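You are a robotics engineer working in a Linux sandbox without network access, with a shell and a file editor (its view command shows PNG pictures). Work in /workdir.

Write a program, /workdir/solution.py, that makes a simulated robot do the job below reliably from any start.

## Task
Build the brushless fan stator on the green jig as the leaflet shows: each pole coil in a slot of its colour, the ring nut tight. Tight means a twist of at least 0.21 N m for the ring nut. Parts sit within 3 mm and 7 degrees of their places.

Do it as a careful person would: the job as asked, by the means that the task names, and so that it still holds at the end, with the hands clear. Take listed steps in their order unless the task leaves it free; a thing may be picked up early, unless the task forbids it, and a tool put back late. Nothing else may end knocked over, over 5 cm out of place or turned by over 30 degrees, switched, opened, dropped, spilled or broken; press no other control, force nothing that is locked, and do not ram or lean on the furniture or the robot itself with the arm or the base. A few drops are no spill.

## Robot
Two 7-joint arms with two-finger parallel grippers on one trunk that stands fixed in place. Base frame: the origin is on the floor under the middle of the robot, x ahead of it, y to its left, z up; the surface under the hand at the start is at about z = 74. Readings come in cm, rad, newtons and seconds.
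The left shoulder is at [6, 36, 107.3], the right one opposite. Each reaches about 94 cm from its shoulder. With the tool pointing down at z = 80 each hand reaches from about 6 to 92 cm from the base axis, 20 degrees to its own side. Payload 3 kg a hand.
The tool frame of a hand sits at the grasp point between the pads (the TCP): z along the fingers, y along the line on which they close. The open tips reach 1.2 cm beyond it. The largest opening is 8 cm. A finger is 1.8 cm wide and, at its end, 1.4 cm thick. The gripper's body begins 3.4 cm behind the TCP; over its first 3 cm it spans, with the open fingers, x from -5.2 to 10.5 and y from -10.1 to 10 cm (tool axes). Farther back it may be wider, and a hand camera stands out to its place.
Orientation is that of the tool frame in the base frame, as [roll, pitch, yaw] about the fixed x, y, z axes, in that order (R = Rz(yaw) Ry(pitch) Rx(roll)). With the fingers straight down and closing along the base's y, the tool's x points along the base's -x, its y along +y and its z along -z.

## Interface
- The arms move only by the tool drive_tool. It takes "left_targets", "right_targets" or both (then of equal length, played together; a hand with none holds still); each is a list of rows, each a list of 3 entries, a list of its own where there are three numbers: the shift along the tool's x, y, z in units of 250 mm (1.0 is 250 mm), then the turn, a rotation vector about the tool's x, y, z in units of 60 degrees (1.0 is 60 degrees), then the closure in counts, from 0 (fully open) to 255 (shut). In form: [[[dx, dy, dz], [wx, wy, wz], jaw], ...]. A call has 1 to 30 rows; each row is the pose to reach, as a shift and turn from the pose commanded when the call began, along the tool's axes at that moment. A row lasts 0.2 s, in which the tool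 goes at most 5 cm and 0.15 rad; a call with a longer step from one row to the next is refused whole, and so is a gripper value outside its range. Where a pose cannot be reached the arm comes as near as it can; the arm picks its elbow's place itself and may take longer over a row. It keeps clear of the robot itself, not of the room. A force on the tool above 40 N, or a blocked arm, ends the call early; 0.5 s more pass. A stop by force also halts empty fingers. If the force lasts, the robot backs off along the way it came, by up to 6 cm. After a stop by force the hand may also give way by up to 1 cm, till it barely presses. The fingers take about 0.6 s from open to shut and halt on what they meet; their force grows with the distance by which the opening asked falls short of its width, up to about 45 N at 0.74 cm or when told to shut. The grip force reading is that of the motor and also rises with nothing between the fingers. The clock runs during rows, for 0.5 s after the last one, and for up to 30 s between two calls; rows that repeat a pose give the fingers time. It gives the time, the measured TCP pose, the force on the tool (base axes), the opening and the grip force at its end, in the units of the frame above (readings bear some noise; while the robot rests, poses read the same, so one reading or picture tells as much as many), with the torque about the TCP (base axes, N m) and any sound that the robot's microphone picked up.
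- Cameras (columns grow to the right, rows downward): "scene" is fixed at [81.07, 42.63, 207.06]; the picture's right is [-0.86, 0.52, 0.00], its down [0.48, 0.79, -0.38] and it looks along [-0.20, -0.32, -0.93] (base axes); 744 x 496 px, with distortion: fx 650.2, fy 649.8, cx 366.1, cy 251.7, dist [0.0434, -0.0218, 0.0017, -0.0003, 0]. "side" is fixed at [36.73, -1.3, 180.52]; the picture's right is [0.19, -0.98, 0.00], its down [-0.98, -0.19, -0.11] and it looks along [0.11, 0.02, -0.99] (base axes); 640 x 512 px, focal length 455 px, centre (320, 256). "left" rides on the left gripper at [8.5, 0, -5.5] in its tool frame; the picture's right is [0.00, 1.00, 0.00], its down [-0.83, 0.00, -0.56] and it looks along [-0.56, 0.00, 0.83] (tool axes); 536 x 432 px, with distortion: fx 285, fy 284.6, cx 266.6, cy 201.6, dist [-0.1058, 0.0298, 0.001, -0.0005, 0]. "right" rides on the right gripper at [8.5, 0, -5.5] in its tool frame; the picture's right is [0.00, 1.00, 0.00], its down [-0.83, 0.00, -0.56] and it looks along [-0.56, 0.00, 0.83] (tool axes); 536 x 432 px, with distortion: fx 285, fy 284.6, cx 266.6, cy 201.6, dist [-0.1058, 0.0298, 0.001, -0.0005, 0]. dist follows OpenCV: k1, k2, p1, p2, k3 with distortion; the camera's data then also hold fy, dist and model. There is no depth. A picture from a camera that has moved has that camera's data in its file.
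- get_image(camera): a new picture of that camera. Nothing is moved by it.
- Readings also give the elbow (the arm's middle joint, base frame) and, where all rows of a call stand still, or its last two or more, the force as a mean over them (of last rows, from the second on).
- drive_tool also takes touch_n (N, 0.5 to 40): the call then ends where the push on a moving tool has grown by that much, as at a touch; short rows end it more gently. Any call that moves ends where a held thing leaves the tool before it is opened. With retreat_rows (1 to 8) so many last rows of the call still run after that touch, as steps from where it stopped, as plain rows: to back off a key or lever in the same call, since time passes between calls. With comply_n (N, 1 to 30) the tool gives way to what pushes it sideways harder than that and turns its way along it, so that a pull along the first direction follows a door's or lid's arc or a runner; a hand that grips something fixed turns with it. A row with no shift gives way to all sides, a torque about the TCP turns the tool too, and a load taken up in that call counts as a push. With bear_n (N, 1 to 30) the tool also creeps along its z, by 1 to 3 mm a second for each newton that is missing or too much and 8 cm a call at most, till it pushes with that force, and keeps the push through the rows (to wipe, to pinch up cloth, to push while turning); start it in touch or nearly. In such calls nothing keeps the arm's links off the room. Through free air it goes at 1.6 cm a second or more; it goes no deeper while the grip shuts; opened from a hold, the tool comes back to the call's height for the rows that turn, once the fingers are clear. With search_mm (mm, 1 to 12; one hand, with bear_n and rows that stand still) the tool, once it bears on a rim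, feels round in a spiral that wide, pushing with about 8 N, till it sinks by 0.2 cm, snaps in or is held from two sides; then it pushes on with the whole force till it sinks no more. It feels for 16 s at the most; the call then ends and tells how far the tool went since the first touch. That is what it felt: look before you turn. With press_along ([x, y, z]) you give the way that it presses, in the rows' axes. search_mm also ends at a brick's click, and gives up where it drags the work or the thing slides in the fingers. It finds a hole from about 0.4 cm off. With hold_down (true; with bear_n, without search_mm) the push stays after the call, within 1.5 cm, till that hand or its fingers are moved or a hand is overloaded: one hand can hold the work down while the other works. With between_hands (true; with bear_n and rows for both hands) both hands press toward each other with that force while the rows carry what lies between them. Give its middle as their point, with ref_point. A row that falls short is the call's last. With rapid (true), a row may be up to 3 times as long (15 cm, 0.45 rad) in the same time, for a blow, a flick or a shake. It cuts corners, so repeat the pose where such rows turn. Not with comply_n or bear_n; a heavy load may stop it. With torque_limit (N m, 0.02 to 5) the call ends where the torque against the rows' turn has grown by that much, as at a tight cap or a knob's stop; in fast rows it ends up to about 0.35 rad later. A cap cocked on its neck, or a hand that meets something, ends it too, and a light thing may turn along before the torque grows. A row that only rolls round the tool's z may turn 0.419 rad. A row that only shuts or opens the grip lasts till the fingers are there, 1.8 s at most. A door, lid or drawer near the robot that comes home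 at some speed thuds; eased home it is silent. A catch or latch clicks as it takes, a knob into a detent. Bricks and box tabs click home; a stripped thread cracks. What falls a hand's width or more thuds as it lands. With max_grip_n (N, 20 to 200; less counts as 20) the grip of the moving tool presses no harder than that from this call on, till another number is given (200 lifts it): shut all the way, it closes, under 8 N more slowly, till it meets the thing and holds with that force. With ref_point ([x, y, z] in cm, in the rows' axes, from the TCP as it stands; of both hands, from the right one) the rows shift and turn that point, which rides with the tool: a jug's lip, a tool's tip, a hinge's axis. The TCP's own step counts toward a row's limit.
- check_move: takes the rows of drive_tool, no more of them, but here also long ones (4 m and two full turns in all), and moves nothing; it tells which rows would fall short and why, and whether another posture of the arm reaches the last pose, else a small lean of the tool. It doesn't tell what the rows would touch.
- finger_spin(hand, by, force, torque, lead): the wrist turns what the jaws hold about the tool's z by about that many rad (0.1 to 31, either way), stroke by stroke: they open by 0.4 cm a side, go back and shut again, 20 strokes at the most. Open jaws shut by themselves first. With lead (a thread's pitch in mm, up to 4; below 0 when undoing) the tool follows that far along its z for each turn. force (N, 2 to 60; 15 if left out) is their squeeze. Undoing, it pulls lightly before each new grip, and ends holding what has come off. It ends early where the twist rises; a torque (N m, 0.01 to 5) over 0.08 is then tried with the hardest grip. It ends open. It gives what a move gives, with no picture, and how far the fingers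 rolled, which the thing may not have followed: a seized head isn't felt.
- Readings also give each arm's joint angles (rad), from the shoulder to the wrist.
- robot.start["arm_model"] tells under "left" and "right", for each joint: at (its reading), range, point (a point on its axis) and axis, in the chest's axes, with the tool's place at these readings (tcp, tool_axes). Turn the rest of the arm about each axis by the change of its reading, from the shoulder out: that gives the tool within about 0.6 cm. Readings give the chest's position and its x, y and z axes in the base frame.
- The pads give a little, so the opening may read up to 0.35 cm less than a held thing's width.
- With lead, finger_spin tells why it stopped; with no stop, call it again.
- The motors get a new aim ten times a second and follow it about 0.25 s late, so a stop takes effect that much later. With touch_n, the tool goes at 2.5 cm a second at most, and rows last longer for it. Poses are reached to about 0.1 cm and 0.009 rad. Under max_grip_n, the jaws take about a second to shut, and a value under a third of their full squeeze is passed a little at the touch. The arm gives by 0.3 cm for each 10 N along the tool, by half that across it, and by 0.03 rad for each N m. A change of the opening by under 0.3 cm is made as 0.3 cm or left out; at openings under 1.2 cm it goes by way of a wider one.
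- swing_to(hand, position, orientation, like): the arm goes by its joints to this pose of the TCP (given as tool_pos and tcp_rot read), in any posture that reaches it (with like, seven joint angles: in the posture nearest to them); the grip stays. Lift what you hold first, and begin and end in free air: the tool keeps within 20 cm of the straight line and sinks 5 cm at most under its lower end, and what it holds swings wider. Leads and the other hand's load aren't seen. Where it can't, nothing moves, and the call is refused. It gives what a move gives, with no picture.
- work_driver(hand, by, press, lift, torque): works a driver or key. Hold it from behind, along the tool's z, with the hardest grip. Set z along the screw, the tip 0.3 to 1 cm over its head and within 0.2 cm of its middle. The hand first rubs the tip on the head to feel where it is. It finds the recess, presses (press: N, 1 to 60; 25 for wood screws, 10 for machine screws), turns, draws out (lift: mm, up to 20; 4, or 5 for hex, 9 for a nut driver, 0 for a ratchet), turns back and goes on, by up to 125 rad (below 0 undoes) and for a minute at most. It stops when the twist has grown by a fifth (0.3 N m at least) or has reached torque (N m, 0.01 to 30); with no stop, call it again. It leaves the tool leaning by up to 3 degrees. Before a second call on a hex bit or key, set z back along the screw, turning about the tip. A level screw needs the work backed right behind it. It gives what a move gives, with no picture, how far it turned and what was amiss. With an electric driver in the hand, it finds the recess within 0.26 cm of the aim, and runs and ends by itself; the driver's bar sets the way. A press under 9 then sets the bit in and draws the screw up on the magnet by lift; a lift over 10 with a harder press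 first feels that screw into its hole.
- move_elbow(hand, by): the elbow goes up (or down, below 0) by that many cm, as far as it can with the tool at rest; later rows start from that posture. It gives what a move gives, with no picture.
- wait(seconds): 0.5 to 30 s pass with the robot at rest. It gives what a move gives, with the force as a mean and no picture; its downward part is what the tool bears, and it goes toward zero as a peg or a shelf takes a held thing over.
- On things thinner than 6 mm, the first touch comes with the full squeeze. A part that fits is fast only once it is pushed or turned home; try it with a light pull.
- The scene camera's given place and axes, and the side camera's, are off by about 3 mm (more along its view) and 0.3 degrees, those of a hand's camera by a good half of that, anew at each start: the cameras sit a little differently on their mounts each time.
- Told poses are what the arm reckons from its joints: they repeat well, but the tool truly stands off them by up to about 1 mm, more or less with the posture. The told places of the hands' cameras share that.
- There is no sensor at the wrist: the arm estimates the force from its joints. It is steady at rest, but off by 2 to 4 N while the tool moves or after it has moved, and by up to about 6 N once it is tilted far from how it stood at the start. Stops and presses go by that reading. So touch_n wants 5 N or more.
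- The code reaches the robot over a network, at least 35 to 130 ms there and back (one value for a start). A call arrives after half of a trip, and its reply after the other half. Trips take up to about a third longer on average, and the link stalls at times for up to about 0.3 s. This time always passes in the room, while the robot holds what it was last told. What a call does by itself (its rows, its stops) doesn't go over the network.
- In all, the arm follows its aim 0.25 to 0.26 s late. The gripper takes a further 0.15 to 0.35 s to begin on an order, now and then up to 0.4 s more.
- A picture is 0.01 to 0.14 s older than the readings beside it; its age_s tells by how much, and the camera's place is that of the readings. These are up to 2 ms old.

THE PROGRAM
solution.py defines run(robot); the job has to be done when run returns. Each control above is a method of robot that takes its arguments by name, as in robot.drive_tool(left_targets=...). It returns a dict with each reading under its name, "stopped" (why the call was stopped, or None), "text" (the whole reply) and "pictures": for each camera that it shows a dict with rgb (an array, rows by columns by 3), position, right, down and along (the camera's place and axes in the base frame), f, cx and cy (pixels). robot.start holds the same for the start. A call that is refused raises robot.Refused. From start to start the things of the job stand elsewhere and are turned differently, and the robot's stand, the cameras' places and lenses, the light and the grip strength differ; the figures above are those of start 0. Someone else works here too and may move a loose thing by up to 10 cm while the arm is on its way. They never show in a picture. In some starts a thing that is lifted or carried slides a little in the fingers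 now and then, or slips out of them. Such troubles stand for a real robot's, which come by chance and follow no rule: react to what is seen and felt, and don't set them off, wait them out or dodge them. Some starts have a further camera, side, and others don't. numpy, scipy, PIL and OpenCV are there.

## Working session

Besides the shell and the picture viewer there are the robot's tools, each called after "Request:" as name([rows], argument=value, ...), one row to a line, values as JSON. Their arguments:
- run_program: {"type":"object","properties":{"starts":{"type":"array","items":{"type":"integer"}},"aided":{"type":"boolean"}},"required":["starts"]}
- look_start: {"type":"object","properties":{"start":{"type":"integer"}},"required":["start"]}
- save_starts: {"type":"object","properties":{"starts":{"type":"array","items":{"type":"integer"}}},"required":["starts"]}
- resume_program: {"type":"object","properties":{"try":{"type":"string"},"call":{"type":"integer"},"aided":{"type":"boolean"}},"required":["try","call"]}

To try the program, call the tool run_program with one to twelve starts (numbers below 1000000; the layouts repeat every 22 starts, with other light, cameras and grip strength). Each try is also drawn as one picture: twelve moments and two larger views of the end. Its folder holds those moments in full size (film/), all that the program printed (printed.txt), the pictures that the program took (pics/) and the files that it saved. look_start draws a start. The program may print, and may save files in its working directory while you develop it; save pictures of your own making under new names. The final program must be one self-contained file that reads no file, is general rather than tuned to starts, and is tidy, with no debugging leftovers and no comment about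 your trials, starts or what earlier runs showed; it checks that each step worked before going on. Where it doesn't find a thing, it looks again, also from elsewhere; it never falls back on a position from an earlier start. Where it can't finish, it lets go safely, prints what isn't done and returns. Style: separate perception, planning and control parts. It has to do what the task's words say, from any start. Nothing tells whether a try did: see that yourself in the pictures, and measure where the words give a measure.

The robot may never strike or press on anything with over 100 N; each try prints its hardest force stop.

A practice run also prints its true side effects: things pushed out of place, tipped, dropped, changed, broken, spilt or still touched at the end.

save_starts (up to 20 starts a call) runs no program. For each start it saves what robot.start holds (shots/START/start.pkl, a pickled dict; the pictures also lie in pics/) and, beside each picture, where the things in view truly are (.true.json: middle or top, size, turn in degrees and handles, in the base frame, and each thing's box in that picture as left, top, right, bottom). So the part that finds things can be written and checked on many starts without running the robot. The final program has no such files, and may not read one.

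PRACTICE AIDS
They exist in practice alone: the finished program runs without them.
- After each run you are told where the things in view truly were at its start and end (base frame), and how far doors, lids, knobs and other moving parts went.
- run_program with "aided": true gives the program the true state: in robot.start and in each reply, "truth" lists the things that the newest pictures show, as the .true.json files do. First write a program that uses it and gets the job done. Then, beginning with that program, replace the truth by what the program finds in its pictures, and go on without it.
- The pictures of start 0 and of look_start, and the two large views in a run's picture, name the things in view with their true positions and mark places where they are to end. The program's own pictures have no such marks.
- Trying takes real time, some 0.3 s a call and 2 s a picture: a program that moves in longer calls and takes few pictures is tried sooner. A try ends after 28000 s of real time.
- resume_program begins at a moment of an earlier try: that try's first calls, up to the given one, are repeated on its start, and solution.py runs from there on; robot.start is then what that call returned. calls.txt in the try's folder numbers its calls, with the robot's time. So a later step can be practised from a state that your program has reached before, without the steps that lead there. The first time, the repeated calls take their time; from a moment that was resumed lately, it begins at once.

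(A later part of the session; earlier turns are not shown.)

```bash
cd /workdir; ls; ls my my/src; wc -l my/src/*; cat my/build.py; cat my/ed.py; cat my/log.py; cat my/rep.py
```

```text
my
pics
runs
shots
solution.py
start0
my:
a.png
b.png
build.py
cal4.npy
collect.py
dev.py
ed.py
explib.py
geom.py
layouts.pkl
log.py
mont.py
reach_test.py
rep.py
scenes0.png
scenes12.png
scenes18.png
scenes6.png
sol.py
src
t1.py
t10.py
t11.py
t12.py
t13.py
t14.py
t15.py
t16.py
t2.py
t3.py
t4.py
t5.py
t6.py
t7.py
t8.py
t9.py
tail_a.py

my/src:
10_base.py
20_shapes.py
30_views.py
35_find.py
40_scene.py
50_reach.py
60_plan.py
70_arm.py
80_job.py
   90 my/src/10_base.py
  227 my/src/20_shapes.py
  151 my/src/30_views.py
  227 my/src/35_find.py
   99 my/src/40_scene.py
   76 my/src/50_reach.py
  298 my/src/60_plan.py
  113 my/src/70_arm.py
  383 my/src/80_job.py
 1664 total
import glob,sys
src=''.join(open(f).read() for f in sorted(glob.glob('/workdir/my/src/[0-9]*.py'))).rstrip()+'\n'
open('/workdir/my/sol.py','w').write(src)
if len(sys.argv)>1:
    for tail in sys.argv[2:]: src+='\n\n'+open(tail).read()
    open('/workdir/solution.py','w').write(src)
def sub(name,*pairs):
    import glob
    p=glob.glob(f'/workdir/my/src/{name}*.py')[0] if name[0].isdigit() else '/workdir/my/'+name
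    s=open(p).read()
    for a,b in zip(pairs[::2],pairs[1::2]):
        assert s.count(a)==1,(name,s.count(a),a[:80])
        s=s.replace(a,b)
    open(p,'w').write(s)
def between(name,start,end,new):
    import glob
    p=glob.glob(f'/workdir/my/src/{name}*.py')[0]; s=open(p).read()
    assert s.count(start)==1,(name,s.count(start),start)
    i=s.index(start); j=s.index(end,i+len(start)) if end else len(s)
    open(p,'w').write(s[:i]+new+s[j:])
_run = run
SKIP_NUT = False
def run(robot):
    import json, time, sys, traceback
    out = open("log.txt", "w"); pics = open("pics.jsonl", "w"); state = dict(t=0, n=0, truth=[], call=0)
    def say(*a):
        out.write(f"{state['t']:.0f} c{state['call']} " + " ".join(str(x) for x in a) + "\n"); out.flush()
    def P(p):
        if p is None: return "None"
        e = Rotation.from_matrix(p[:3, :3]).as_euler("xyz", degrees=True)
        return "(%.2f %.2f %.2f|%.0f %.0f %.0f)" % (*p[:3, 3], *e)
    def H(p):
        return "(%.2f %.2f %.2f|tip %.1f)" % (*p[:3, 3], np.degrees(np.arctan2(p[0, 2], -p[2, 2])))
    def true_near(pos, name=None):
        c = [t for t in state["truth"] if "centre" in t and (name is None or t["name"].replace(" pole", "") == name)]
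        if not c: return ""
        t = min(c, key=lambda t: np.linalg.norm(np.array(t["centre"]) - pos))
        return f"TRUE {t['centre']} y{t.get('yaw')} t{t.get('tilt')}"
    class Spy:
        def __getattr__(self, name):
            f = getattr(robot, name)
            if name in ("start", "Refused"): return f
            def call(**k):
                r = f(**k); state["call"] += 1; state["t"] = r.get("t", state["t"]); state["text"] = r.get("text", "")
                if name == "get_image":
                    state["n"] += 1; state["truth"] = r.get("truth", [])
                    a = B[0].arms[k["camera"]]
                    pics.write(json.dumps(dict(n=state["n"], call=state["call"], side=a.side, gap=a.gap, mount=a.mount_error.tolist(), by=[sys._getframe(i).f_code.co_name for i in (2, 3, 4)],
                        load=B[0].load and [B[0].load.kind.name, B[0].load.pose.tolist()], truth=[t for t in state["truth"] if "centre" in t])) + "\n"); pics.flush()
                elif r.get("stopped") and "force on the tool changed" not in r["stopped"]: say("STOP", r["stopped"][:90])
                return r
            return call
    B = []
    def wrap(owner, name, after):
        get = (lambda: owner[name]) if isinstance(owner, dict) else (lambda: getattr(owner, name))
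        f = get()
        def g(*a, **k):
            t = time.process_time(); r = f(*a, **k); after(r, time.process_time() - t, *a, **k); return r
        owner.__setitem__(name, g) if isinstance(owner, dict) else setattr(owner, name, g)
    G = globals()
    wrap(Builder, "__init__", lambda r, t, s, *a: B.append(s))
    wrap(Builder, "get_bearings", lambda r, t, s: say("bearings", {k: P(v) for k, v in s.hubs.items()}, [a.mount_error.round(2).tolist() for a in s.arms.values()], "|".join(f"{p.kind.name} {p.quality:.2f} {p.position[:2].round(0)}" for p in s.scene.loose), f"cpu {t:.0f}"))
    wrap(Builder, "choose", lambda r, t, s, k: say("CHOOSE", k.name, P(r[0].pose), r[1].side, "final" if r[1].final else "stage", "pick", P(r[0].pose @ r[1].grip.pose), "w%.1f" % r[1].grip.width, "goal", P(r[1].goal), f"cpu {t:.0f}"))
    wrap(Scene, "revise", lambda r, t, s, v, xy, rad, k: say(f" revise pic{state['n']}", [f"{P(p.pose)} q{p.quality:.2f} {true_near(p.position, k.name)}" for p in r], f"cpu {t:.0f}"))
    wrap(Builder, "grasp", lambda r, t, s, *a: say(" grasp gap", s.arm.gap, H(s.load.pose)))
    wrap(G, "measure_hold", lambda r, t, v, k, e: say(f" hold pic{state['n']}", H(r), "q%.2f" % judge(v, k, v.tool @ r).quality, P(v.tool @ r), true_near((v.tool @ r)[:3, 3], k.name), f"cpu {t:.0f}"))
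    wrap(G, "measure_hub", lambda r, t, v, h: B[0].load and say(" hub", None if r is None else (r[:3, 3] - h[:3, 3]).round(2)))
    wrap(Arm, "feel", lambda r, t, s, target, **k: say(" feel", r, (s.pose[:3, 3] - target[:3, 3]).round(2), "z%.2f" % s.pose[2, 3]))
    wrap(Arm, "spin", lambda r, t, s, *a, **k: say(" spin", P(s.pose), r, " ".join(l for l in state["text"].split("\n") if not l.startswith(("left_", "right_", "chest")))))
    wrap(Arm, "feel_round", lambda r, t, s: say(" ROUND", P(s.pose)))
    wrap(Arm, "untwist", lambda r, t, s: say(" PRINT untwist", s.joints))
    wrap(Builder, "feels_seated", lambda r, t, s, k, m: say(" FELT", k.name, r))
    wrap(G, "measure_nut", lambda r, t, *a: say(" NUT", r, true_near(np.zeros(3), "ring nut"), true_near(np.zeros(3), "driver board")))
    wrap(G, "measure_seated", lambda r, t, v, k, seat: sys._getframe(2).f_code.co_name == "looks_seated" and say(f" DONE pic{state['n']}", k.name, "q%.2f" % r.quality, (r.position - seat[:3, 3]).round(2), "%.0fdeg" % np.degrees(angle_between(nearest_alike(k, r.pose, seat), seat)), true_near(seat[:3, 3], k.name)))
    if SKIP_NUT: Builder.tighten = lambda *a: None
    import builtins
    G["print"] = lambda *a: (say("PRINT", *a), builtins.print(*a))
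    try: _run(Spy())
    except Exception: say(traceback.format_exc()); raise
    say("END")
import sys,re,glob,numpy as np
# short report of runs: the unusual lines only
for run in sys.argv[1:]:
  for f in sorted(glob.glob(f'/workdir/runs/{run}*/log.txt'),key=lambda f:int(re.findall(r'start(\d+)',f)[0])):
    L=open(f).read().split('\n'); print('==',f.split('/')[-2],L[-2][:40]); exp=None; holds=[]; done=[]; plan=[]; rev=[]; feels=[]
    for i,l in enumerate(L):
        if 'CHOOSE' in l: plan.append(l.split()[3][0]+('L' if ' left ' in l else 'R')+('>' if 'stage' in l else ''))
        if ' grasp gap' in l: exp=np.array(re.findall(r'\((\S+) \S+ (\S+)\|tip (\S+)\)',l)[0],float)
        if ' hold pic' in l:
            h=np.array(re.findall(r'\((\S+) \S+ (\S+)\|tip (\S+)\)',l)[0],float); d=h-exp; big=abs(d[0])>.22 or abs(d[1])>.2 or abs(d[2])>3.5
            holds.append('%.0f,%.0f'%(d[0]*100,d[1]*100))
            if big: print('  SLID',l[:150],'exp',exp)
        if 'DONE' in l:
            done.append(re.findall(r' q(\S+)',l)[0][1:]); d=np.array(re.findall(r'\[([^\]]*)\]',l)[0].split(),float)
            if np.abs(d).max()>.27 or int(re.findall(r'(\d+)deg',l)[0])>4: print('  ',l[:150])
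        if ' revise' in l: rev+= [q[1:] for q in re.findall(r' q(\S+)',l)]
        if 'FELT' in l and 'spacer True' not in l or ' NUT ' in l or ' ROUND' in l or 'PRINT' in l and 'is built' not in l or 'Traceback' in l or 'Error' in l or 'File ' in l: print('  ',l[:170])
        if ' spin' in l and '-s' in sys.argv: print('  ',l[:260])
        if ' hub None' in l: print('  ',l)
    print('  plan',' '.join(plan)); print('  holds',' '.join(holds)); print('  seen',' '.join(rev),'seated',' '.join(done))
```

```bash
cd /workdir/my/src; cat 10_base* 20_shapes* 30_views*
```

```text
"""Builds the brushless fan stator on the green jig, in the order of the leaflet.

Lengths are in cm and angles in rad. A pose is a 4 x 4 matrix, in the base frame unless its name says otherwise.
The file has five parts: shapes, perception, planning, control and the job itself.
"""
import copy
import itertools
from contextlib import suppress
from dataclasses import dataclass, replace
from functools import cached_property

import cv2
import numpy as np
from scipy import ndimage
from scipy.spatial import cKDTree
from scipy.spatial.transform import Rotation

X, Y, Z = np.eye(3)
DEG = np.pi / 180
SIDES = ("left", "right")


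def shift(x=0.0, y=0.0, z=0.0):
    pose = np.eye(4)
    pose[:3, 3] = x, y, z
    return pose


def turn(rotation_vector):
    pose = np.eye(4)
    pose[:3, :3] = cv2.Rodrigues(np.asarray(rotation_vector, float))[0]
    return pose


def frame(x_axis, y_axis, z_axis, origin=(0, 0, 0)):
    pose = np.eye(4)
    pose[:3] = np.column_stack([x_axis, y_axis, z_axis, origin])
    return pose


def inverse(pose):
    return frame(*pose[:3, :3], -pose[:3, 3] @ pose[:3, :3])


def place(pose, points):
    return points @ pose[:3, :3].T + pose[:3, 3]


def moved_to(pose, origin):
    return frame(*pose[:3, :3].T, origin)


def rotation_between(first, second):
    """The rotation vector, in the first pose's axes, that turns it into the second."""
    return Rotation.from_matrix(first[:3, :3].T @ second[:3, :3]).as_rotvec()


def angle_between(first, second):
    return np.linalg.norm(rotation_between(first, second))


def distance_between(first, second):
    return np.linalg.norm(first[:3, 3] - second[:3, 3])


def tilt_of(pose):
    return np.arccos(np.clip(pose[2, 2], -1, 1))


def yaw_of(pose):
    return np.arctan2(pose[1, 0], pose[0, 0])


def unit(vectors):
    return vectors / (np.linalg.norm(vectors, axis=-1, keepdims=True) + 1e-12)


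def wrapped(angle, period=2 * np.pi):
    return (angle + period / 2) % period - period / 2


def turn_onto(source, target):
    """The least turn that takes one unit vector onto another."""
    axis = np.cross(source, target)
    return turn(unit(axis) * np.arctan2(np.linalg.norm(axis), source @ target))


def ramp(value, low, high):
    return np.clip((value - low) / (high - low), 0, 1)


# ======================================================================================================================
# Shapes: the parts as the leaflet draws them, the jig and the hand
# ======================================================================================================================

TABLE_Z = 74.0
JIG_RADIUS, JIG_TOP = 6.4, 77.2
HUB_TOP, SHAFT_TOP = 79.6, 85.25
LEAFLET_LENGTH, LEAFLET_LEAN = 30.0, 30 * DEG
COLOURS = ("red", "yellow", "blue")
SLOT_COLOURS = COLOURS * 2      # counterclockwise from the hub's x axis, 60 degrees apart
THREAD_PITCH_MM = 1.75
TIGHT_NUT_Z = 84.33


def rectangle(x_from, x_to, half_width):
    return [(x_from, -half_width), (x_to, -half_width), (x_to, half_width), (x_from, half_width)]


def trapezoid(x_from, half_width_from, x_to, half_width_to):
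    return [(x_from, -half_width_from), (x_to, -half_width_to), (x_to, half_width_to), (x_from, half_width_from)]


def circle(radius, corners=32):
    angles = np.arange(corners) * 2 * np.pi / corners
    return radius * np.column_stack([np.cos(angles), np.sin(angles)]) * 2 / (1 + np.cos(np.pi / corners))


def spread(start, end, spacing):
    """Evenly spaced points between two points, the ends left out."""
    count = max(1, round(np.linalg.norm(np.subtract(end, start)) / spacing))
    return start + np.subtract(end, start) * ((np.arange(count) + 0.5) / count)[:, None]


class Prism:
    """A convex solid: a counterclockwise outline drawn out along z, then put at a pose. It may have a bore."""

    def __init__(self, material, outline, low, high, at=np.eye(4), bore=0.0, outlined=True):
        self.material, self.outline, self.low, self.high = material, np.array(outline, float), low, high
        self.at, self.bore, self.outlined = at, bore, outlined
        along = unit(np.roll(self.outline, -1, axis=0) - self.outline)
        self.sides = np.column_stack([along[:, 1], -along[:, 0], np.zeros(len(along))])
        self.side_offsets = np.sum(self.sides[:, :2] * self.outline, axis=1)
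        self.normals = np.vstack([self.sides, Z, -Z]) @ at[:3, :3].T
        self.offsets = np.r_[self.side_offsets, high, -low] + self.normals @ at[:3, 3]
        self.corners = place(at, np.array([(*xy, z) for z in (low, high) for xy in self.outline]))

    def blocks(self, points, eye):
        """Which of the points lie inside the solid, or behind it as seen from the eye."""
        depth = self.offsets - 0.004 - points @ self.normals.T
        rate = unit(eye - points) @ self.normals.T
        limit = depth / np.where(np.abs(rate) < 1e-9, 1e-9, rate)
        enters = np.where(rate < 0, limit, 0).max(axis=1)
        leaves = np.where(rate >= 0, limit, np.inf).min(axis=1)
        return enters < leaves

    def edges(self, spacing):
        """Rows of point, tangent, the normals of the two faces that meet there, and whether they form a crease."""
        rows = []
        rims = [(self.outline, 1)] + ([(circle(self.bore, 16), -1)] if self.bore else [])
        for outline, outward in rims:
            for start, end in zip(outline, np.roll(outline, -1, axis=0)):
                tangent = unit(np.r_[end - start, 0])
                side = outward * np.cross(tangent, Z)
                for z, face in ((self.low, -Z), (self.high, Z)):
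                    points = spread(np.r_[start, z], np.r_[end, z], spacing)
                    rows += [(point, tangent, face, side if outward > 0 else face, True) for point in points]
        if self.high - self.low > spacing:
            for corner, side, before in zip(self.outline, self.sides, np.roll(self.sides, 1, axis=0)):
                points = spread(np.r_[corner, self.low], np.r_[corner, self.high], spacing)
                rows += [(point, Z, side, before, side @ before < 0.6) for point in points]
        points, *directions, crease = map(np.array, zip(*rows))
        return (place(self.at, points), *(d @ self.at[:3, :3].T for d in directions), crease)

    def surface(self, spacing):
        """Rows of point, normal and the area that the point stands for."""
        rows = []
        low, high = self.outline.min(axis=0), self.outline.max(axis=0)
        xs, ys = (spread([a], [b], spacing)[:, 0] for a, b in zip(low, high))
        cell = np.prod(high - low) / len(xs) / len(ys)
        for xy in itertools.product(xs, ys):
            if np.all(self.sides[:, :2] @ xy < self.side_offsets) and np.hypot(*xy) >= self.bore:
                rows += [((*xy, self.high), Z, cell), ((*xy, self.low), -Z, cell)]
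        heights = spread([self.low], [self.high], spacing)[:, 0]
        for start, end, side in zip(self.outline, np.roll(self.outline, -1, axis=0), self.sides):
            line = spread(start, end, spacing)
            cell = np.linalg.norm(end - start) * (self.high - self.low) / len(line) / len(heights)
            rows += [((*xy, z), side, cell) for xy in line for z in heights]
        points, normals, areas = map(np.array, zip(*rows))
        return place(self.at, points), normals @ self.at[:3, :3].T, areas


def block(low, high, at):
    outline = [(low[0], low[1]), (high[0], low[1]), (high[0], high[1]), (low[0], high[1])]
    return Prism("any", outline, low[2], high[2], at)


def hidden(prisms, points, eye):
    return np.any([prism.blocks(points, eye) for prism in prisms], axis=0)


class Shape:
    """A thing made of prisms, with sample points on its edges and on its faces."""

    def __init__(self, prisms, spacing=0.2):
        self.prisms, self.spacing = prisms, spacing
        self.corners = np.vstack([prism.corners for prism in prisms])
        self.bounds = np.array([self.corners.min(axis=0), self.corners.max(axis=0)])
        edges = [prism.edges(spacing) for prism in prisms if prism.outlined]
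        self.edge_points, self.tangents, self.face_a, self.face_b, self.crease = map(np.concatenate, zip(*edges))
        faces = [prism.surface(1.75 * spacing) for prism in prisms]
        self.face_points, self.face_normals, self.face_areas = map(np.concatenate, zip(*faces))
        self.face_materials = np.concatenate([[p.material] * len(f[0]) for p, f in zip(prisms, faces)])
        self.points = np.vstack([self.corners, self.face_points[::5]])

    def edges_seen_from(self, eye):
        sight = eye - self.edge_points
        front_a, front_b = np.sum(sight * self.face_a, axis=1) > 0, np.sum(sight * self.face_b, axis=1) > 0
        index = np.flatnonzero((front_a != front_b) | (self.crease & front_a))
        index = index[~hidden(self.prisms, self.edge_points[index], eye)]
        return self.edge_points[index], self.tangents[index]

    def faces_seen_from(self, eye):
        """Points, their materials and their areas square to the line of sight."""
        facing = np.sum(unit(eye - self.face_points) * self.face_normals, axis=1)
        index = np.flatnonzero(facing > 0.1)
        index = index[~hidden(self.prisms, self.face_points[index], eye)]
        return self.face_points[index], self.face_materials[index], (self.face_areas * facing)[index]


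def coil_shape(colour):
    """x runs from the dovetail to the pole shoe; the coloured band lies over the top."""
    def winding(half_width, bottom, top, bevel=0.15):
        return [(-half_width + bevel, bottom), (half_width - bevel, bottom), (half_width, bottom + bevel),
                (half_width, top - bevel), (half_width - bevel, top), (-half_width + bevel, top),
                (-half_width, top - bevel), (-half_width, bottom + bevel)]

    along_x = frame(Y, Z, X)
    shoe = [(np.sqrt(6.0 ** 2 - y ** 2) - 4.0, y) for y in np.linspace(-2.28, 2.28, 10)]
    return Shape([
        Prism("steel", trapezoid(-2.0, 0.5, -1.0, 0.33), -0.7, 0.7),
        Prism("steel", rectangle(-1.0, -0.8, 0.33), -0.7, 0.7),
        Prism(colour, rectangle(-0.8, -0.63, 1.325), -1.49, 1.49),
        Prism("copper", winding(1.22, -1.4, 1.4), -0.63, 1.28, along_x),
        Prism(colour, winding(1.28, 0.1, 1.45), -0.06, 0.71, along_x),
        Prism(colour, rectangle(1.28, 1.45, 1.325), -1.49, 1.49),
        Prism("steel", [(1.45, -2.25)] + shoe + [(1.45, 2.25)], -0.7, 0.7)])


def hub_shape():
    """The origin is the middle of the hub's top, and x points at a red slot."""
    prisms = [Prism("steel", circle(0.85, 16), 0, 3.9, outlined=False),
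              Prism("steel", circle(0.7, 16), 3.9, SHAFT_TOP - HUB_TOP, outlined=False)]
    for slot, colour in enumerate(SLOT_COLOURS):
        prisms.append(Prism(colour, trapezoid(1.055, 0.384, 1.915, 0.742), 0.05, 0.06, turn(Z * slot * 60 * DEG)))
    return Shape(prisms, spacing=0.1)


def board_shape():
    """x points at a chip."""
    chips = [Prism("black", rectangle(2.35, 3.05, 0.35), -0.54, -0.4, turn(Z * k * 60 * DEG)) for k in range(6)]
    return Shape([Prism("board", circle(4.2), -0.7, -0.54), Prism("black", circle(1.2), -0.54, 0.7, bore=0.8), *chips],
                 spacing=0.3)


@dataclass(frozen=True, eq=False)
class Kind:
    """A kind of part. Its pose has the origin at its middle, and z up when it stands as it is to be fitted."""
    name: str
    shape: Shape
    signature: str          # the material that tells it from the other things
    radius: float           # of the patch of that material
    period: float           # the turn about z after which it looks the same; 0 if round
    rests: tuple            # the directions that can point down when it lies on a table, the right one first
    seat_z: float           # the height of its middle once it is put on the stator
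    width: float            # as the fingers hold it for fitting

    @property
    def is_coil(self):
        return self.signature in COLOURS

    @property
    def signature_height(self):
        return 1.9 if self.is_coil else 0.7

    def resting(self, rest, yaw, xy, floor=TABLE_Z):
        pose = turn(Z * yaw) @ (turn(X * np.pi) if rest[2] > 0.99 else turn_onto(unit(np.array(rest, float)), -Z))
        return shift(*xy, floor - place(pose, self.shape.corners)[:, 2].min()) @ pose


COIL_RESTS = (-Z, X, (-0.38, 0.925, 0), (-0.38, -0.925, 0), -X, Z)
COILS = [Kind(f"{colour} coil", coil_shape(colour), colour, 1.4, 360 * DEG, COIL_RESTS, 78.9, 2.67)
         for colour in COLOURS]
DISC = Kind("clamp disc", Shape([Prism("steel", circle(2.9), -0.7, -0.45, bore=0.8),
                                 Prism("steel", circle(1.3), -0.45, 0.7, bore=0.8)], spacing=0.25),
            "steel", 2.6, 0, (-Z, Z), 80.3, 2.5)
SPACER = Kind("nylon spacer", Shape([Prism("white", circle(1.28), -0.6, 0.6, bore=0.8)]),
              "white", 1.3, 0, (-Z, X), 81.6, 2.4)
BOARD = Kind("driver board", board_shape(), "board", 3.8, 60 * DEG, (-Z, Z), 82.9, 2.25)
NUT = Kind("ring nut", Shape([Prism("brass", circle(1.45), -0.47, 0.72, bore=0.62),
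                              Prism("brass", circle(0.9), -0.73, -0.47, bore=0.62, outlined=False)]),
           "brass", 1.4, 0, (-Z, X, Z), 85.4, 2.93)
KINDS = COILS + [DISC, SPACER, BOARD, NUT]
LEAFLET_ORDER = [coil for coil in COILS for _ in range(2)] + [DISC, SPACER, BOARD, NUT]
HUB = hub_shape()

CAMERA_IN_TOOL = frame(Y, unit(np.array([-0.8268, 0, -0.5625])), unit(np.array([-0.5625, 0, 0.8268])), (8.5, 0, -5.5))
FULL_GAP = 8.0


def hand_boxes(gap):
    """The hand as boxes along the tool's axes, each a lower and an upper corner; the first two are the pads."""
    def both_fingers(inner, outer, back, front):
        inner, outer = gap / 2 + inner, gap / 2 + outer
        return [[(-0.9, inner, back), (0.9, outer, front)], [(-0.9, -outer, back), (0.9, -inner, front)]]

    fingers = both_fingers(0, 1.5, -0.7, 1.2) + both_fingers(0.3, 2.2, -1.6, -0.7) + both_fingers(0.3, 2.7, -3.4, -1.6)
    return np.array(fingers + [
        [(-1.5, -10.2, -4.0), (1.5, 10.2, -3.4)],       # body, widening toward the wrist
        [(-1.9, -10.2, -6.5), (1.9, 10.2, -4.0)],
        [(-2.5, -10.2, -11.0), (2.5, 10.2, -6.5)],
        [(-5.3, -1.7, -8.6), (-1.9, 1.7, -4.4)],        # box at the back
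        [(2.0, -0.7, -10.0), (8.2, 0.7, -6.8)],         # camera stalk
        [(7.7, -1.4, -8.5), (11.0, 1.4, -4.9)],         # camera
        [(-4.7, -4.7, -28.0), (4.7, 4.7, -11.0)],       # wrist
        [(-3.0, -9.2, -16.5), (3.0, 9.2, -11.0)]])


# ======================================================================================================================
# Perception
# ======================================================================================================================

def sample(image, pixels):
    """Bilinear samples of an image; pixels has any shape that ends in (column, row)."""
    flat = np.ascontiguousarray(pixels, np.float32).reshape(-1, pixels.shape[-2], 2)
    values = cv2.remap(image, flat, None, cv2.INTER_LINEAR, borderMode=cv2.BORDER_REPLICATE)
    return values.reshape(pixels.shape[:-1] + image.shape[2:])


def chroma(rgb):
    """Red and blue against green, as one complex number: its angle is the hue and its size the saturation."""
    logs = np.log(rgb + 0.08)
    return logs[..., 0] - logs[..., 1] + 1j * (logs[..., 2] - logs[..., 1])


# Hue and its spread in degrees, and the saturation from which it counts, all against the table's colour.
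HUES = {"red": (-3, 13, 0.35), "copper": (-28, 22, 0.3), "yellow": (-78, 14, 0.35), "brass": (-68, 18, 0.16),
        "blue": (100, 35, 0.22), "board": (-149, 13, 0.2), "jig": (-124, 13, 0.16)}


class View:
    """A picture from a hand's camera. The mount error is that camera's offset from its told place, in tool axes."""

    def __init__(self, picture, gap, mount_error, table):
        told = frame(*(picture[key] for key in ("right", "down", "along", "position")))
        self.tool = told @ inverse(CAMERA_IN_TOOL)
        self.camera = self.tool @ shift(*mount_error) @ CAMERA_IN_TOOL
        self.eye = self.camera[:3, 3]
        self.focal = np.array([picture["f"], picture.get("fy", picture["f"])])
        self.centre = np.array([picture["cx"], picture["cy"]])
        self.distortion = np.array(picture.get("dist", [0] * 5), float)
        self.rgb = cv2.GaussianBlur(np.asarray(picture["rgb"], np.float32), (0, 0), 0.7) / np.float32(table)
        self.glare = ramp((self.rgb * np.float32(table))[..., :2].min(axis=2), 225, 245)
        self.size = np.array(self.rgb.shape[1::-1])
        self.level = cv2.GaussianBlur(self.rgb.mean(axis=2), (0, 0), 2.5) + 0.18
        self.blockers = [block(low, high, self.tool) for low, high in hand_boxes(gap)[:8]]

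    def past(self, solids):
        """The same picture, knowing that these solids hide what lies behind them."""
        view = copy.copy(self)
        view.blockers = self.blockers + solids
        return view

    @cached_property
    def likeness(self):
        """For each material, how much each pixel looks like it, from 0 to 1."""
        colour, smooth = chroma(self.rgb), chroma(cv2.GaussianBlur(self.rgb, (0, 0), 1.2))
        saturation, hue, grey = np.abs(colour), np.angle(colour), self.rgb.mean(axis=2)
        maps = {name: ramp(saturation, low / 2, low * 1.25) * np.exp(-(wrapped(hue - mid * DEG) / (wide * DEG)) ** 2 / 2)
                for name, (mid, wide, low) in HUES.items()}
        maps["brass"] = np.maximum(maps["brass"], 0.65 * self.glare)
        around = cv2.medianBlur(np.uint8(np.clip(100 * grey, 0, 255)), 91) / 100
        pale = 1 - ramp(saturation, 0.2, 0.3)
        maps["white"] = pale * ramp(grey / (around + 0.02), 1.05, 1.3)
        maps["black"] = (1 - ramp(grey, 0.45, 0.65)) * (1 - ramp(saturation, 0.3, 0.6))
        maps["steel"] = pale * (0.4 + 0.6 * np.maximum(ramp(smooth.real, 0.03, 0.08), maps["white"]))
        maps["paper"] = (1 - ramp(np.abs(smooth.imag), 0.1, 0.14)) * pale * ramp(grey, 0.5, 0.7)
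        plain = 1 - ramp(ndimage.gaussian_gradient_magnitude(grey, 1.0) / self.level, 0.02, 0.04)
        maps["table"] = plain * (1 - ramp(np.abs(smooth), 0.05, 0.09)) * (grey > 0.2) * (grey < 1.5)
        return {name: np.float32(values) for name, values in maps.items()}

    @cached_property
    def clear(self):
        """1 where the picture isn't covered by the hand."""
        mask = np.ones(self.rgb.shape[:2], np.float32)
        for prism in self.blockers[:6]:
            cv2.fillConvexPoly(mask, cv2.convexHull(np.int32(self.project(prism.corners))), 0)
        mask[int(self.project(place(self.tool, np.array([1.5, 0, -3.4])))[1]) - 6:] = 0
        mask[[0, -1]], mask[:, [0, -1]] = 0, 0
        return mask

    def project(self, points):
        local = (points - self.eye) @ self.camera[:3, :3]
        depth = np.maximum(local[..., 2], 1e-3)
        x, y = np.clip(local[..., 0] / depth, -3, 3), np.clip(local[..., 1] / depth, -3, 3)
        k1, k2, p1, p2, k3 = self.distortion
        r2 = x * x + y * y
        radial = 1 + r2 * (k1 + r2 * (k2 + r2 * k3))
        bent = [x * radial + 2 * p1 * x * y + p2 * (r2 + 2 * x * x), y * radial + 2 * p2 * x * y + p1 * (r2 + 2 * y * y)]
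        return np.stack(bent, axis=-1) * self.focal + self.centre

    def shows(self, points):
        """Which of the points lie in the picture and aren't hidden."""
        pixels = self.project(points)
        return np.all((pixels > 3) & (pixels < self.size - 4), axis=1) & ~hidden(self.blockers, points, self.eye)

    def edges_of(self, shape, pose):
        """The shape's edge points that the picture should show, and the edges' normals in the picture."""
        points, tangents = shape.edges_seen_from(place(inverse(pose), self.eye))
        points, tangents = place(pose, points), tangents @ pose[:3, :3].T
        shown = self.shows(points)
        points, tangents = points[shown], tangents[shown]
        along = unit(self.project(points + 0.05 * tangents) - self.project(points))
        return points, along[:, ::-1] * (1, -1)

    def steepness(self, pixels, normals, grey_weight=1.0):
        """How steeply the picture changes across the given normals; a change of colour counts double."""
        step = sample(self.rgb, pixels + 0.6 * normals) - sample(self.rgb, pixels - 0.6 * normals)
        grey = step.mean(axis=-1, keepdims=True)
        return np.linalg.norm(grey_weight * grey + 2 * (step - grey), axis=-1) / (1.2 * np.sqrt(3))


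def table_colour(picture):
    """The commonest colour of the table straight ahead of the robot. All other colours are judged against it."""
    view = View(picture, FULL_GAP, np.zeros(3), np.ones(3))
    points = np.array([(x, y, TABLE_Z) for x in np.arange(38, 75, 0.5) for y in np.arange(-14, 14, 0.5)])
    pixels = sample(cv2.blur(view.rgb, (5, 5)), view.project(points[view.shows(points)]))
    colour = np.median(pixels, axis=0)
    for tolerance in (0.2, 0.1, 0.06, 0.06):
        colour = np.median(pixels[np.abs(chroma(pixels / colour)) < tolerance], axis=0)
    return colour


def fit_edges(view, shape, pose, give, axes=np.eye(3), reach=4.0, grey_weight=1.0):
    """Moves a pose till the shape's edges lie on the picture's.

    give holds how far the pose is likely to be off: three shifts along the axes, three turns about them.
    reach is how far off the edges may lie at first, in pixels.
    """
    steps = np.diag([0.01] * 3 + [0.002] * 3)
    total = np.zeros(6)

    def stepped(step):
        return moved_to(turn(axes @ step[3:]) @ pose, pose[:3, 3] + axes @ step[:3])

    for count, width in enumerate(np.r_[np.geomspace(reach, 1.0, 8), [1.0] * 4]):
        if count % 3 == 0:
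            points, normals = view.edges_of(shape, pose)
            local = place(inverse(pose), points)
        if len(local) < 12:
            break
        pixels = view.project(place(pose, local))
        offsets = np.linspace(-2.5, 2.5, 21) * width
        across = normals[:, None]
        contrast = view.steepness(pixels[:, None] + offsets[:, None] * across, across, grey_weight)
        contrast /= sample(view.level, pixels[:, None])
        pull = contrast ** 2 * np.exp(-0.5 * (offsets / width) ** 2) + 1e-9
        miss = pull @ offsets / pull.sum(axis=1)
        weight = pull.max(axis=1) / (pull.max(axis=1) + 0.04 ** 2) / (1 + (miss / (0.7 * width)) ** 2)
        slopes = np.column_stack([np.sum((view.project(place(stepped(s), local)) - pixels) * normals, axis=1) / s.sum()
                                  for s in steps])
        stiffness = np.diag((2 * width / np.asarray(give)) ** 2)
        step = np.linalg.solve(slopes.T * weight @ slopes + stiffness,
                               slopes.T @ (1.3 * weight * miss) - stiffness @ total)
        total += step
        pose = stepped(step)
    return pose
```

```bash
cd /workdir/my/src; cat 35_find*
```

```text
@dataclass(eq=False)
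class Sighting:
    kind: Kind
    pose: np.ndarray
    eye: np.ndarray         # where it was seen from
    score: float            # the evidence, for telling which of two readings of one spot is the better
    quality: float          # the score against that of a perfect match
    shown: float            # the share of the part that the picture shows

    @property
    def position(self):
        return self.pose[:3, 3]

    @property
    def credible(self):
        return self.shown > 0.6 and self.quality > 0.42


def outline_match(view, shape, pose, nudges=np.zeros((1, 2))):
    """How well the picture's edges bear out a shape's, for each nudge in pixels; and the length of those edges."""
    points, normals = view.edges_of(shape, pose)
    if len(points) < 8:
        return np.zeros(len(nudges)), 0.0
    pixels = view.project(points) + nudges[:, None]
    contrast = view.steepness(pixels, normals) / sample(view.level, pixels)
    return np.mean(contrast ** 2 / (contrast ** 2 + 0.04 ** 2), axis=1) - 0.35, len(points) * shape.spacing


def evidence(view, shape, pose, nudges=np.zeros((1, 2))):
    """Score, quality and share shown of a shape at a pose, from its materials and its edges, for each nudge."""
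    points, materials, areas = shape.faces_seen_from(place(inverse(pose), view.eye))
    points = place(pose, points)
    shown = view.shows(points)
    if shown.sum() < 8:
        return np.zeros((3, len(nudges)))
    matched = np.zeros(len(nudges))
    for material in np.unique(materials[shown]):
        chosen = shown & (materials == material)
        matched += sample(view.likeness[material], view.project(points[chosen]) + nudges[:, None]) @ areas[chosen]
    outline, length = outline_match(view, shape, pose, nudges)
    area = areas[shown].sum()
    score = matched - 0.4 * area + 0.5 * outline * length
    return np.array([score, score / (0.6 * area + 0.325 * length), np.full(len(nudges), area / areas.sum())])


def judge(view, kind, pose):
    return Sighting(kind, pose, view.eye, *evidence(view, kind.shape, pose)[:, 0])


def best_placing(view, shape, poses, within, axes=(X, Y)):
    """Slides each pose along two axes to where it matches best; returns them best first."""
    steps = np.array(list(itertools.product(np.linspace(-within, within, 11), repeat=2))) @ np.array(axes)
    placed = []
    for pose in poses:
        scores = evidence(view, shape, pose, view.project(pose[:3, 3] + steps) - view.project(pose[:3, 3]))[0]
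        placed.append((scores.max(), shift(*steps[scores.argmax()]) @ pose))
    return [pose for _, pose in sorted(placed, key=lambda entry: -entry[0])]


ON_TABLE = (1, 1, 0.01, 0.002, 0.002, 0.3)


def examine(view, kind, xy, rests, floor=TABLE_Z):
    """The pose in which a part of this kind best explains the picture near a spot."""
    poses = []
    for rest in rests:
        period = kind.period if abs(rest[2]) > 0.99 or kind.is_coil else np.pi
        poses += [kind.resting(rest, yaw, xy, floor) for yaw in np.arange(0, max(period, 0.1), 15 * DEG)]
    likeliest = best_placing(view, kind.shape, poses, 1.0)[:2 + 2 * len(rests)]
    fitted = [judge(view, kind, fit_edges(view, kind.shape, pose, ON_TABLE, reach=3)) for pose in likeliest]
    return max(fitted, key=lambda sighting: sighting.score)


class Grid:
    """Cells on a level plane; rows run along x and columns along y."""
    CELL = 0.25

    def __init__(self, low, high):
        self.xs, self.ys = (np.arange(a, b, self.CELL) for a, b in zip(low, high))
        self.xy = np.stack(np.meshgrid(self.xs, self.ys, indexing="ij"), axis=-1)

    def pixels(self, view, z):
        return view.project(np.dstack([self.xy, np.full(self.xy.shape[:2], z)]))

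    def disc(self, radius):
        size = 2 * int(radius / self.CELL) + 1
        return cv2.getStructuringElement(cv2.MORPH_ELLIPSE, (size, size))

    def peaks(self, values, radius, least):
        """The spots where the mean of the values within a radius peaks, highest first."""
        mean = cv2.filter2D(values, -1, self.disc(radius) / self.disc(radius).sum())
        mean = cv2.GaussianBlur(mean, (0, 0), 1.5)
        found = (mean > least) & (mean >= cv2.dilate(mean, self.disc(radius + 1)))
        return self.xy[found][np.argsort(-mean[found])]


def likely_spots(view, kind, grid, floor=TABLE_Z):
    pixels = grid.pixels(view, floor + kind.signature_height)
    signature = sample(view.likeness[kind.signature], pixels)
    if kind.is_coil:
        signature += 0.7 * sample(view.likeness["copper"], pixels) * cv2.dilate(signature, grid.disc(0.8))
    elif kind is DISC:
        signature = ramp(signature, 0.4, 1)
    return grid.peaks(signature * sample(view.clear, pixels), kind.radius, 0.22)


def weed(sightings):
    """Of sightings that claim the same line of sight, keeps the best."""
    kept = []
    for one in sorted(sightings, key=lambda sighting: -sighting.score):
        sight = unit(one.position - one.eye)
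        if all(np.linalg.norm(np.cross(other.position - one.position, sight)) > 0.9 + max(other.kind.radius, 1.5)
               for other in kept):
            kept.append(one)
    return kept


def find_hub(views, grid):
    """The hub is where the jig's green rings the six coloured patches. Returns its pose, or None."""
    best, best_score = None, 1.0
    for view in views:
        pixels = grid.pixels(view, JIG_TOP - 0.5)
        for xy in grid.peaks(sample(view.likeness["jig"] * view.clear, pixels), JIG_RADIUS, 0.3)[:2]:
            poses = [shift(*xy, HUB_TOP) @ turn(Z * yaw) for yaw in np.arange(0, np.pi, 12 * DEG)]
            pose = best_placing(view, HUB, best_placing(view, HUB, poses, 2.0)[:4], 0.4)[0]
            score = evidence(view, HUB, pose)[0, 0]
            if score > best_score:
                best, best_score = fit_edges(view, HUB, pose, ON_TABLE, reach=2, grey_weight=0), score
    return best


class TableMap:
    """Where the table is bare, and where leaflets stand on it, from several views."""

    def __init__(self, views, grid):
        self.grid = grid
        self.bare, pale = np.zeros((2, *grid.xy.shape[:2]), np.uint8)
        for view in views:
            pixels = grid.pixels(view, TABLE_Z)
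            bare = np.uint8(sample(view.likeness["table"] * view.clear, pixels) > 0.5)
            patches, _ = ndimage.label(cv2.morphologyEx(bare, cv2.MORPH_OPEN, grid.disc(1.0)))
            self.bare |= (patches > 0) & (np.bincount(patches.ravel())[patches] * grid.CELL ** 2 > 150)
            pale |= sample(view.likeness["paper"] * view.clear, pixels) > 0.5
        large = np.ones((int(15 / grid.CELL) + 1, int(9 / grid.CELL) + 1), np.uint8)
        self.covered = cv2.morphologyEx(1 - self.bare, cv2.MORPH_OPEN, large)
        paper_ahead = cv2.blur(np.float32(pale & self.covered), (int(6 / grid.CELL),) * 2, anchor=(-1, 0))
        feet = (np.diff(np.int8(self.covered), axis=0, prepend=1) > 0) & (paper_ahead > 0.35)
        foot = np.where(feet.any(axis=0), grid.xs[feet.argmax(axis=0)], grid.xs[-1])
        foot = ndimage.grey_opening(foot, int(10 / grid.CELL), mode="nearest")
        self.foot_x = ndimage.grey_closing(foot, int(16 / grid.CELL), mode="nearest")

    def leaflet_foot(self, y):
        return np.interp(y, self.grid.ys, self.foot_x)

    def share(self, layer, points):
        return sample(np.float32(layer), ((points - self.grid.xy[0, 0]) / self.grid.CELL)[:, ::-1]).mean()

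    def could_hold(self, xy, radius):
        """Whether a real part may lie at a spot: not one printed on a leaflet, or a patch of some larger thing."""
        printed = xy[0] > self.leaflet_foot(xy[1]) and self.share(self.covered, xy[None]) > 0.5
        return not printed and self.share(self.bare, xy + circle(radius + 2.8)) > 0.3


def measure_hub(view, hub):
    """The hub's pose as one close picture shows it, or None where its patches can't be made out."""
    pose = best_placing(view, HUB, [hub], 0.5)[0]
    pose = fit_edges(view, HUB, pose, (1, 1, 1, 0.002, 0.002, 0.1), grey_weight=0)
    _, quality, shown = evidence(view, HUB, pose)[:, 0]
    return pose if quality > 0.5 and shown > 0.6 else None


def calibrate(views, hub):
    """From views of the hub with the wrist rolled: the camera's mount error, and the hub's pose for that arm."""
    seen = [(view, pose) for view in views if (pose := measure_hub(view, hub)) is not None]
    if len(seen) < 3:
        return None
    equations = np.vstack([np.column_stack([-view.tool[:3, :3], X, Y]) for view, _ in seen])
    positions = np.concatenate([pose[:3, 3] - HUB_TOP * Z for _, pose in seen])
    solution = np.linalg.lstsq(equations, positions, rcond=None)[0]
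    if np.abs(equations @ solution - positions).max() > 0.2:
        return None
    yaw = yaw_of(hub) + np.mean([wrapped(yaw_of(pose) - yaw_of(hub)) for _, pose in seen])
    return solution[:3], shift(*solution[3:], HUB_TOP) @ turn(Z * yaw)


def measure_twist(view, kind, pose):
    """The pose of a part that may have turned about its own axis, as a round one does in the shutting fingers."""
    starts = [pose @ turn(Z * twist * DEG) for twist in range(-20, 21, 4)]
    start = max(starts, key=lambda start: judge(view, kind, start).score)
    return fit_edges(view, kind.shape, start, (0.01, 0.01, 0.01, 0.002, 0.002, 0.2), start[:3, :3], reach=2)


def measure_hold(view, kind, expected):
    """The pose of a held part in the tool's frame. Between flat pads it can only slide along them and tip."""
    sight = unit(expected[:3, 3] - CAMERA_IN_TOOL[:3, 3])
    axes = view.tool @ frame(np.cross(Y, sight), Y, sight)
    give = (0.4, 0.02, 0.1, 0.005, 0.15, 0.01)

    def merit(pose):
        outline, length = outline_match(view, kind.shape, view.tool @ pose)
        return outline[0] * length * (1 - 0.05 * distance_between(pose, expected) - 0.2 * angle_between(pose, expected))

    starts = [shift(z=slide) @ turn(Y * tip * DEG) @ expected
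              for slide in (0, -0.4, 0.4, 0.8) for tip in (0, -12, 12, -25, 25)]
    pose = max((inverse(view.tool) @ fit_edges(view, kind.shape, view.tool @ start, give, axes[:3, :3])
                for start in starts), key=merit)
    return inverse(view.tool) @ measure_twist(view, kind, view.tool @ pose) if kind is BOARD else pose


def measure_seated(view, kind, seat):
    """A part as a close picture shows it on or near its seat."""
    turns = np.arange(0, kind.period, 10 * DEG) if kind is BOARD else [0]
    start = best_placing(view, kind.shape, [seat @ turn(Z * yaw) for yaw in turns], 0.2)[0]
    return judge(view, kind, fit_edges(view, kind.shape, start, (0.3, 0.3, 0.3, 0.05, 0.05, 0.1), reach=3))


def looks_seated(view, kind, seat):
    seen = measure_seated(view, kind, seat)
    return seen.quality > 0.6 and distance_between(seen.pose, seat) < 0.45 and tilt_of(seen.pose) < 7 * DEG


def measure_nut(view, hub):
    """The height of the nut on its thread, or None where the picture doesn't show it."""
    poses = [at_height(hub, z) for z in np.arange(TIGHT_NUT_Z - 0.2, NUT.seat_z + 0.3, 0.1)]
    seen = judge(view, NUT, best_placing(view, NUT.shape, poses, 0.05)[0])
    return seen.position[2] if seen.quality > 0.45 else None
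```

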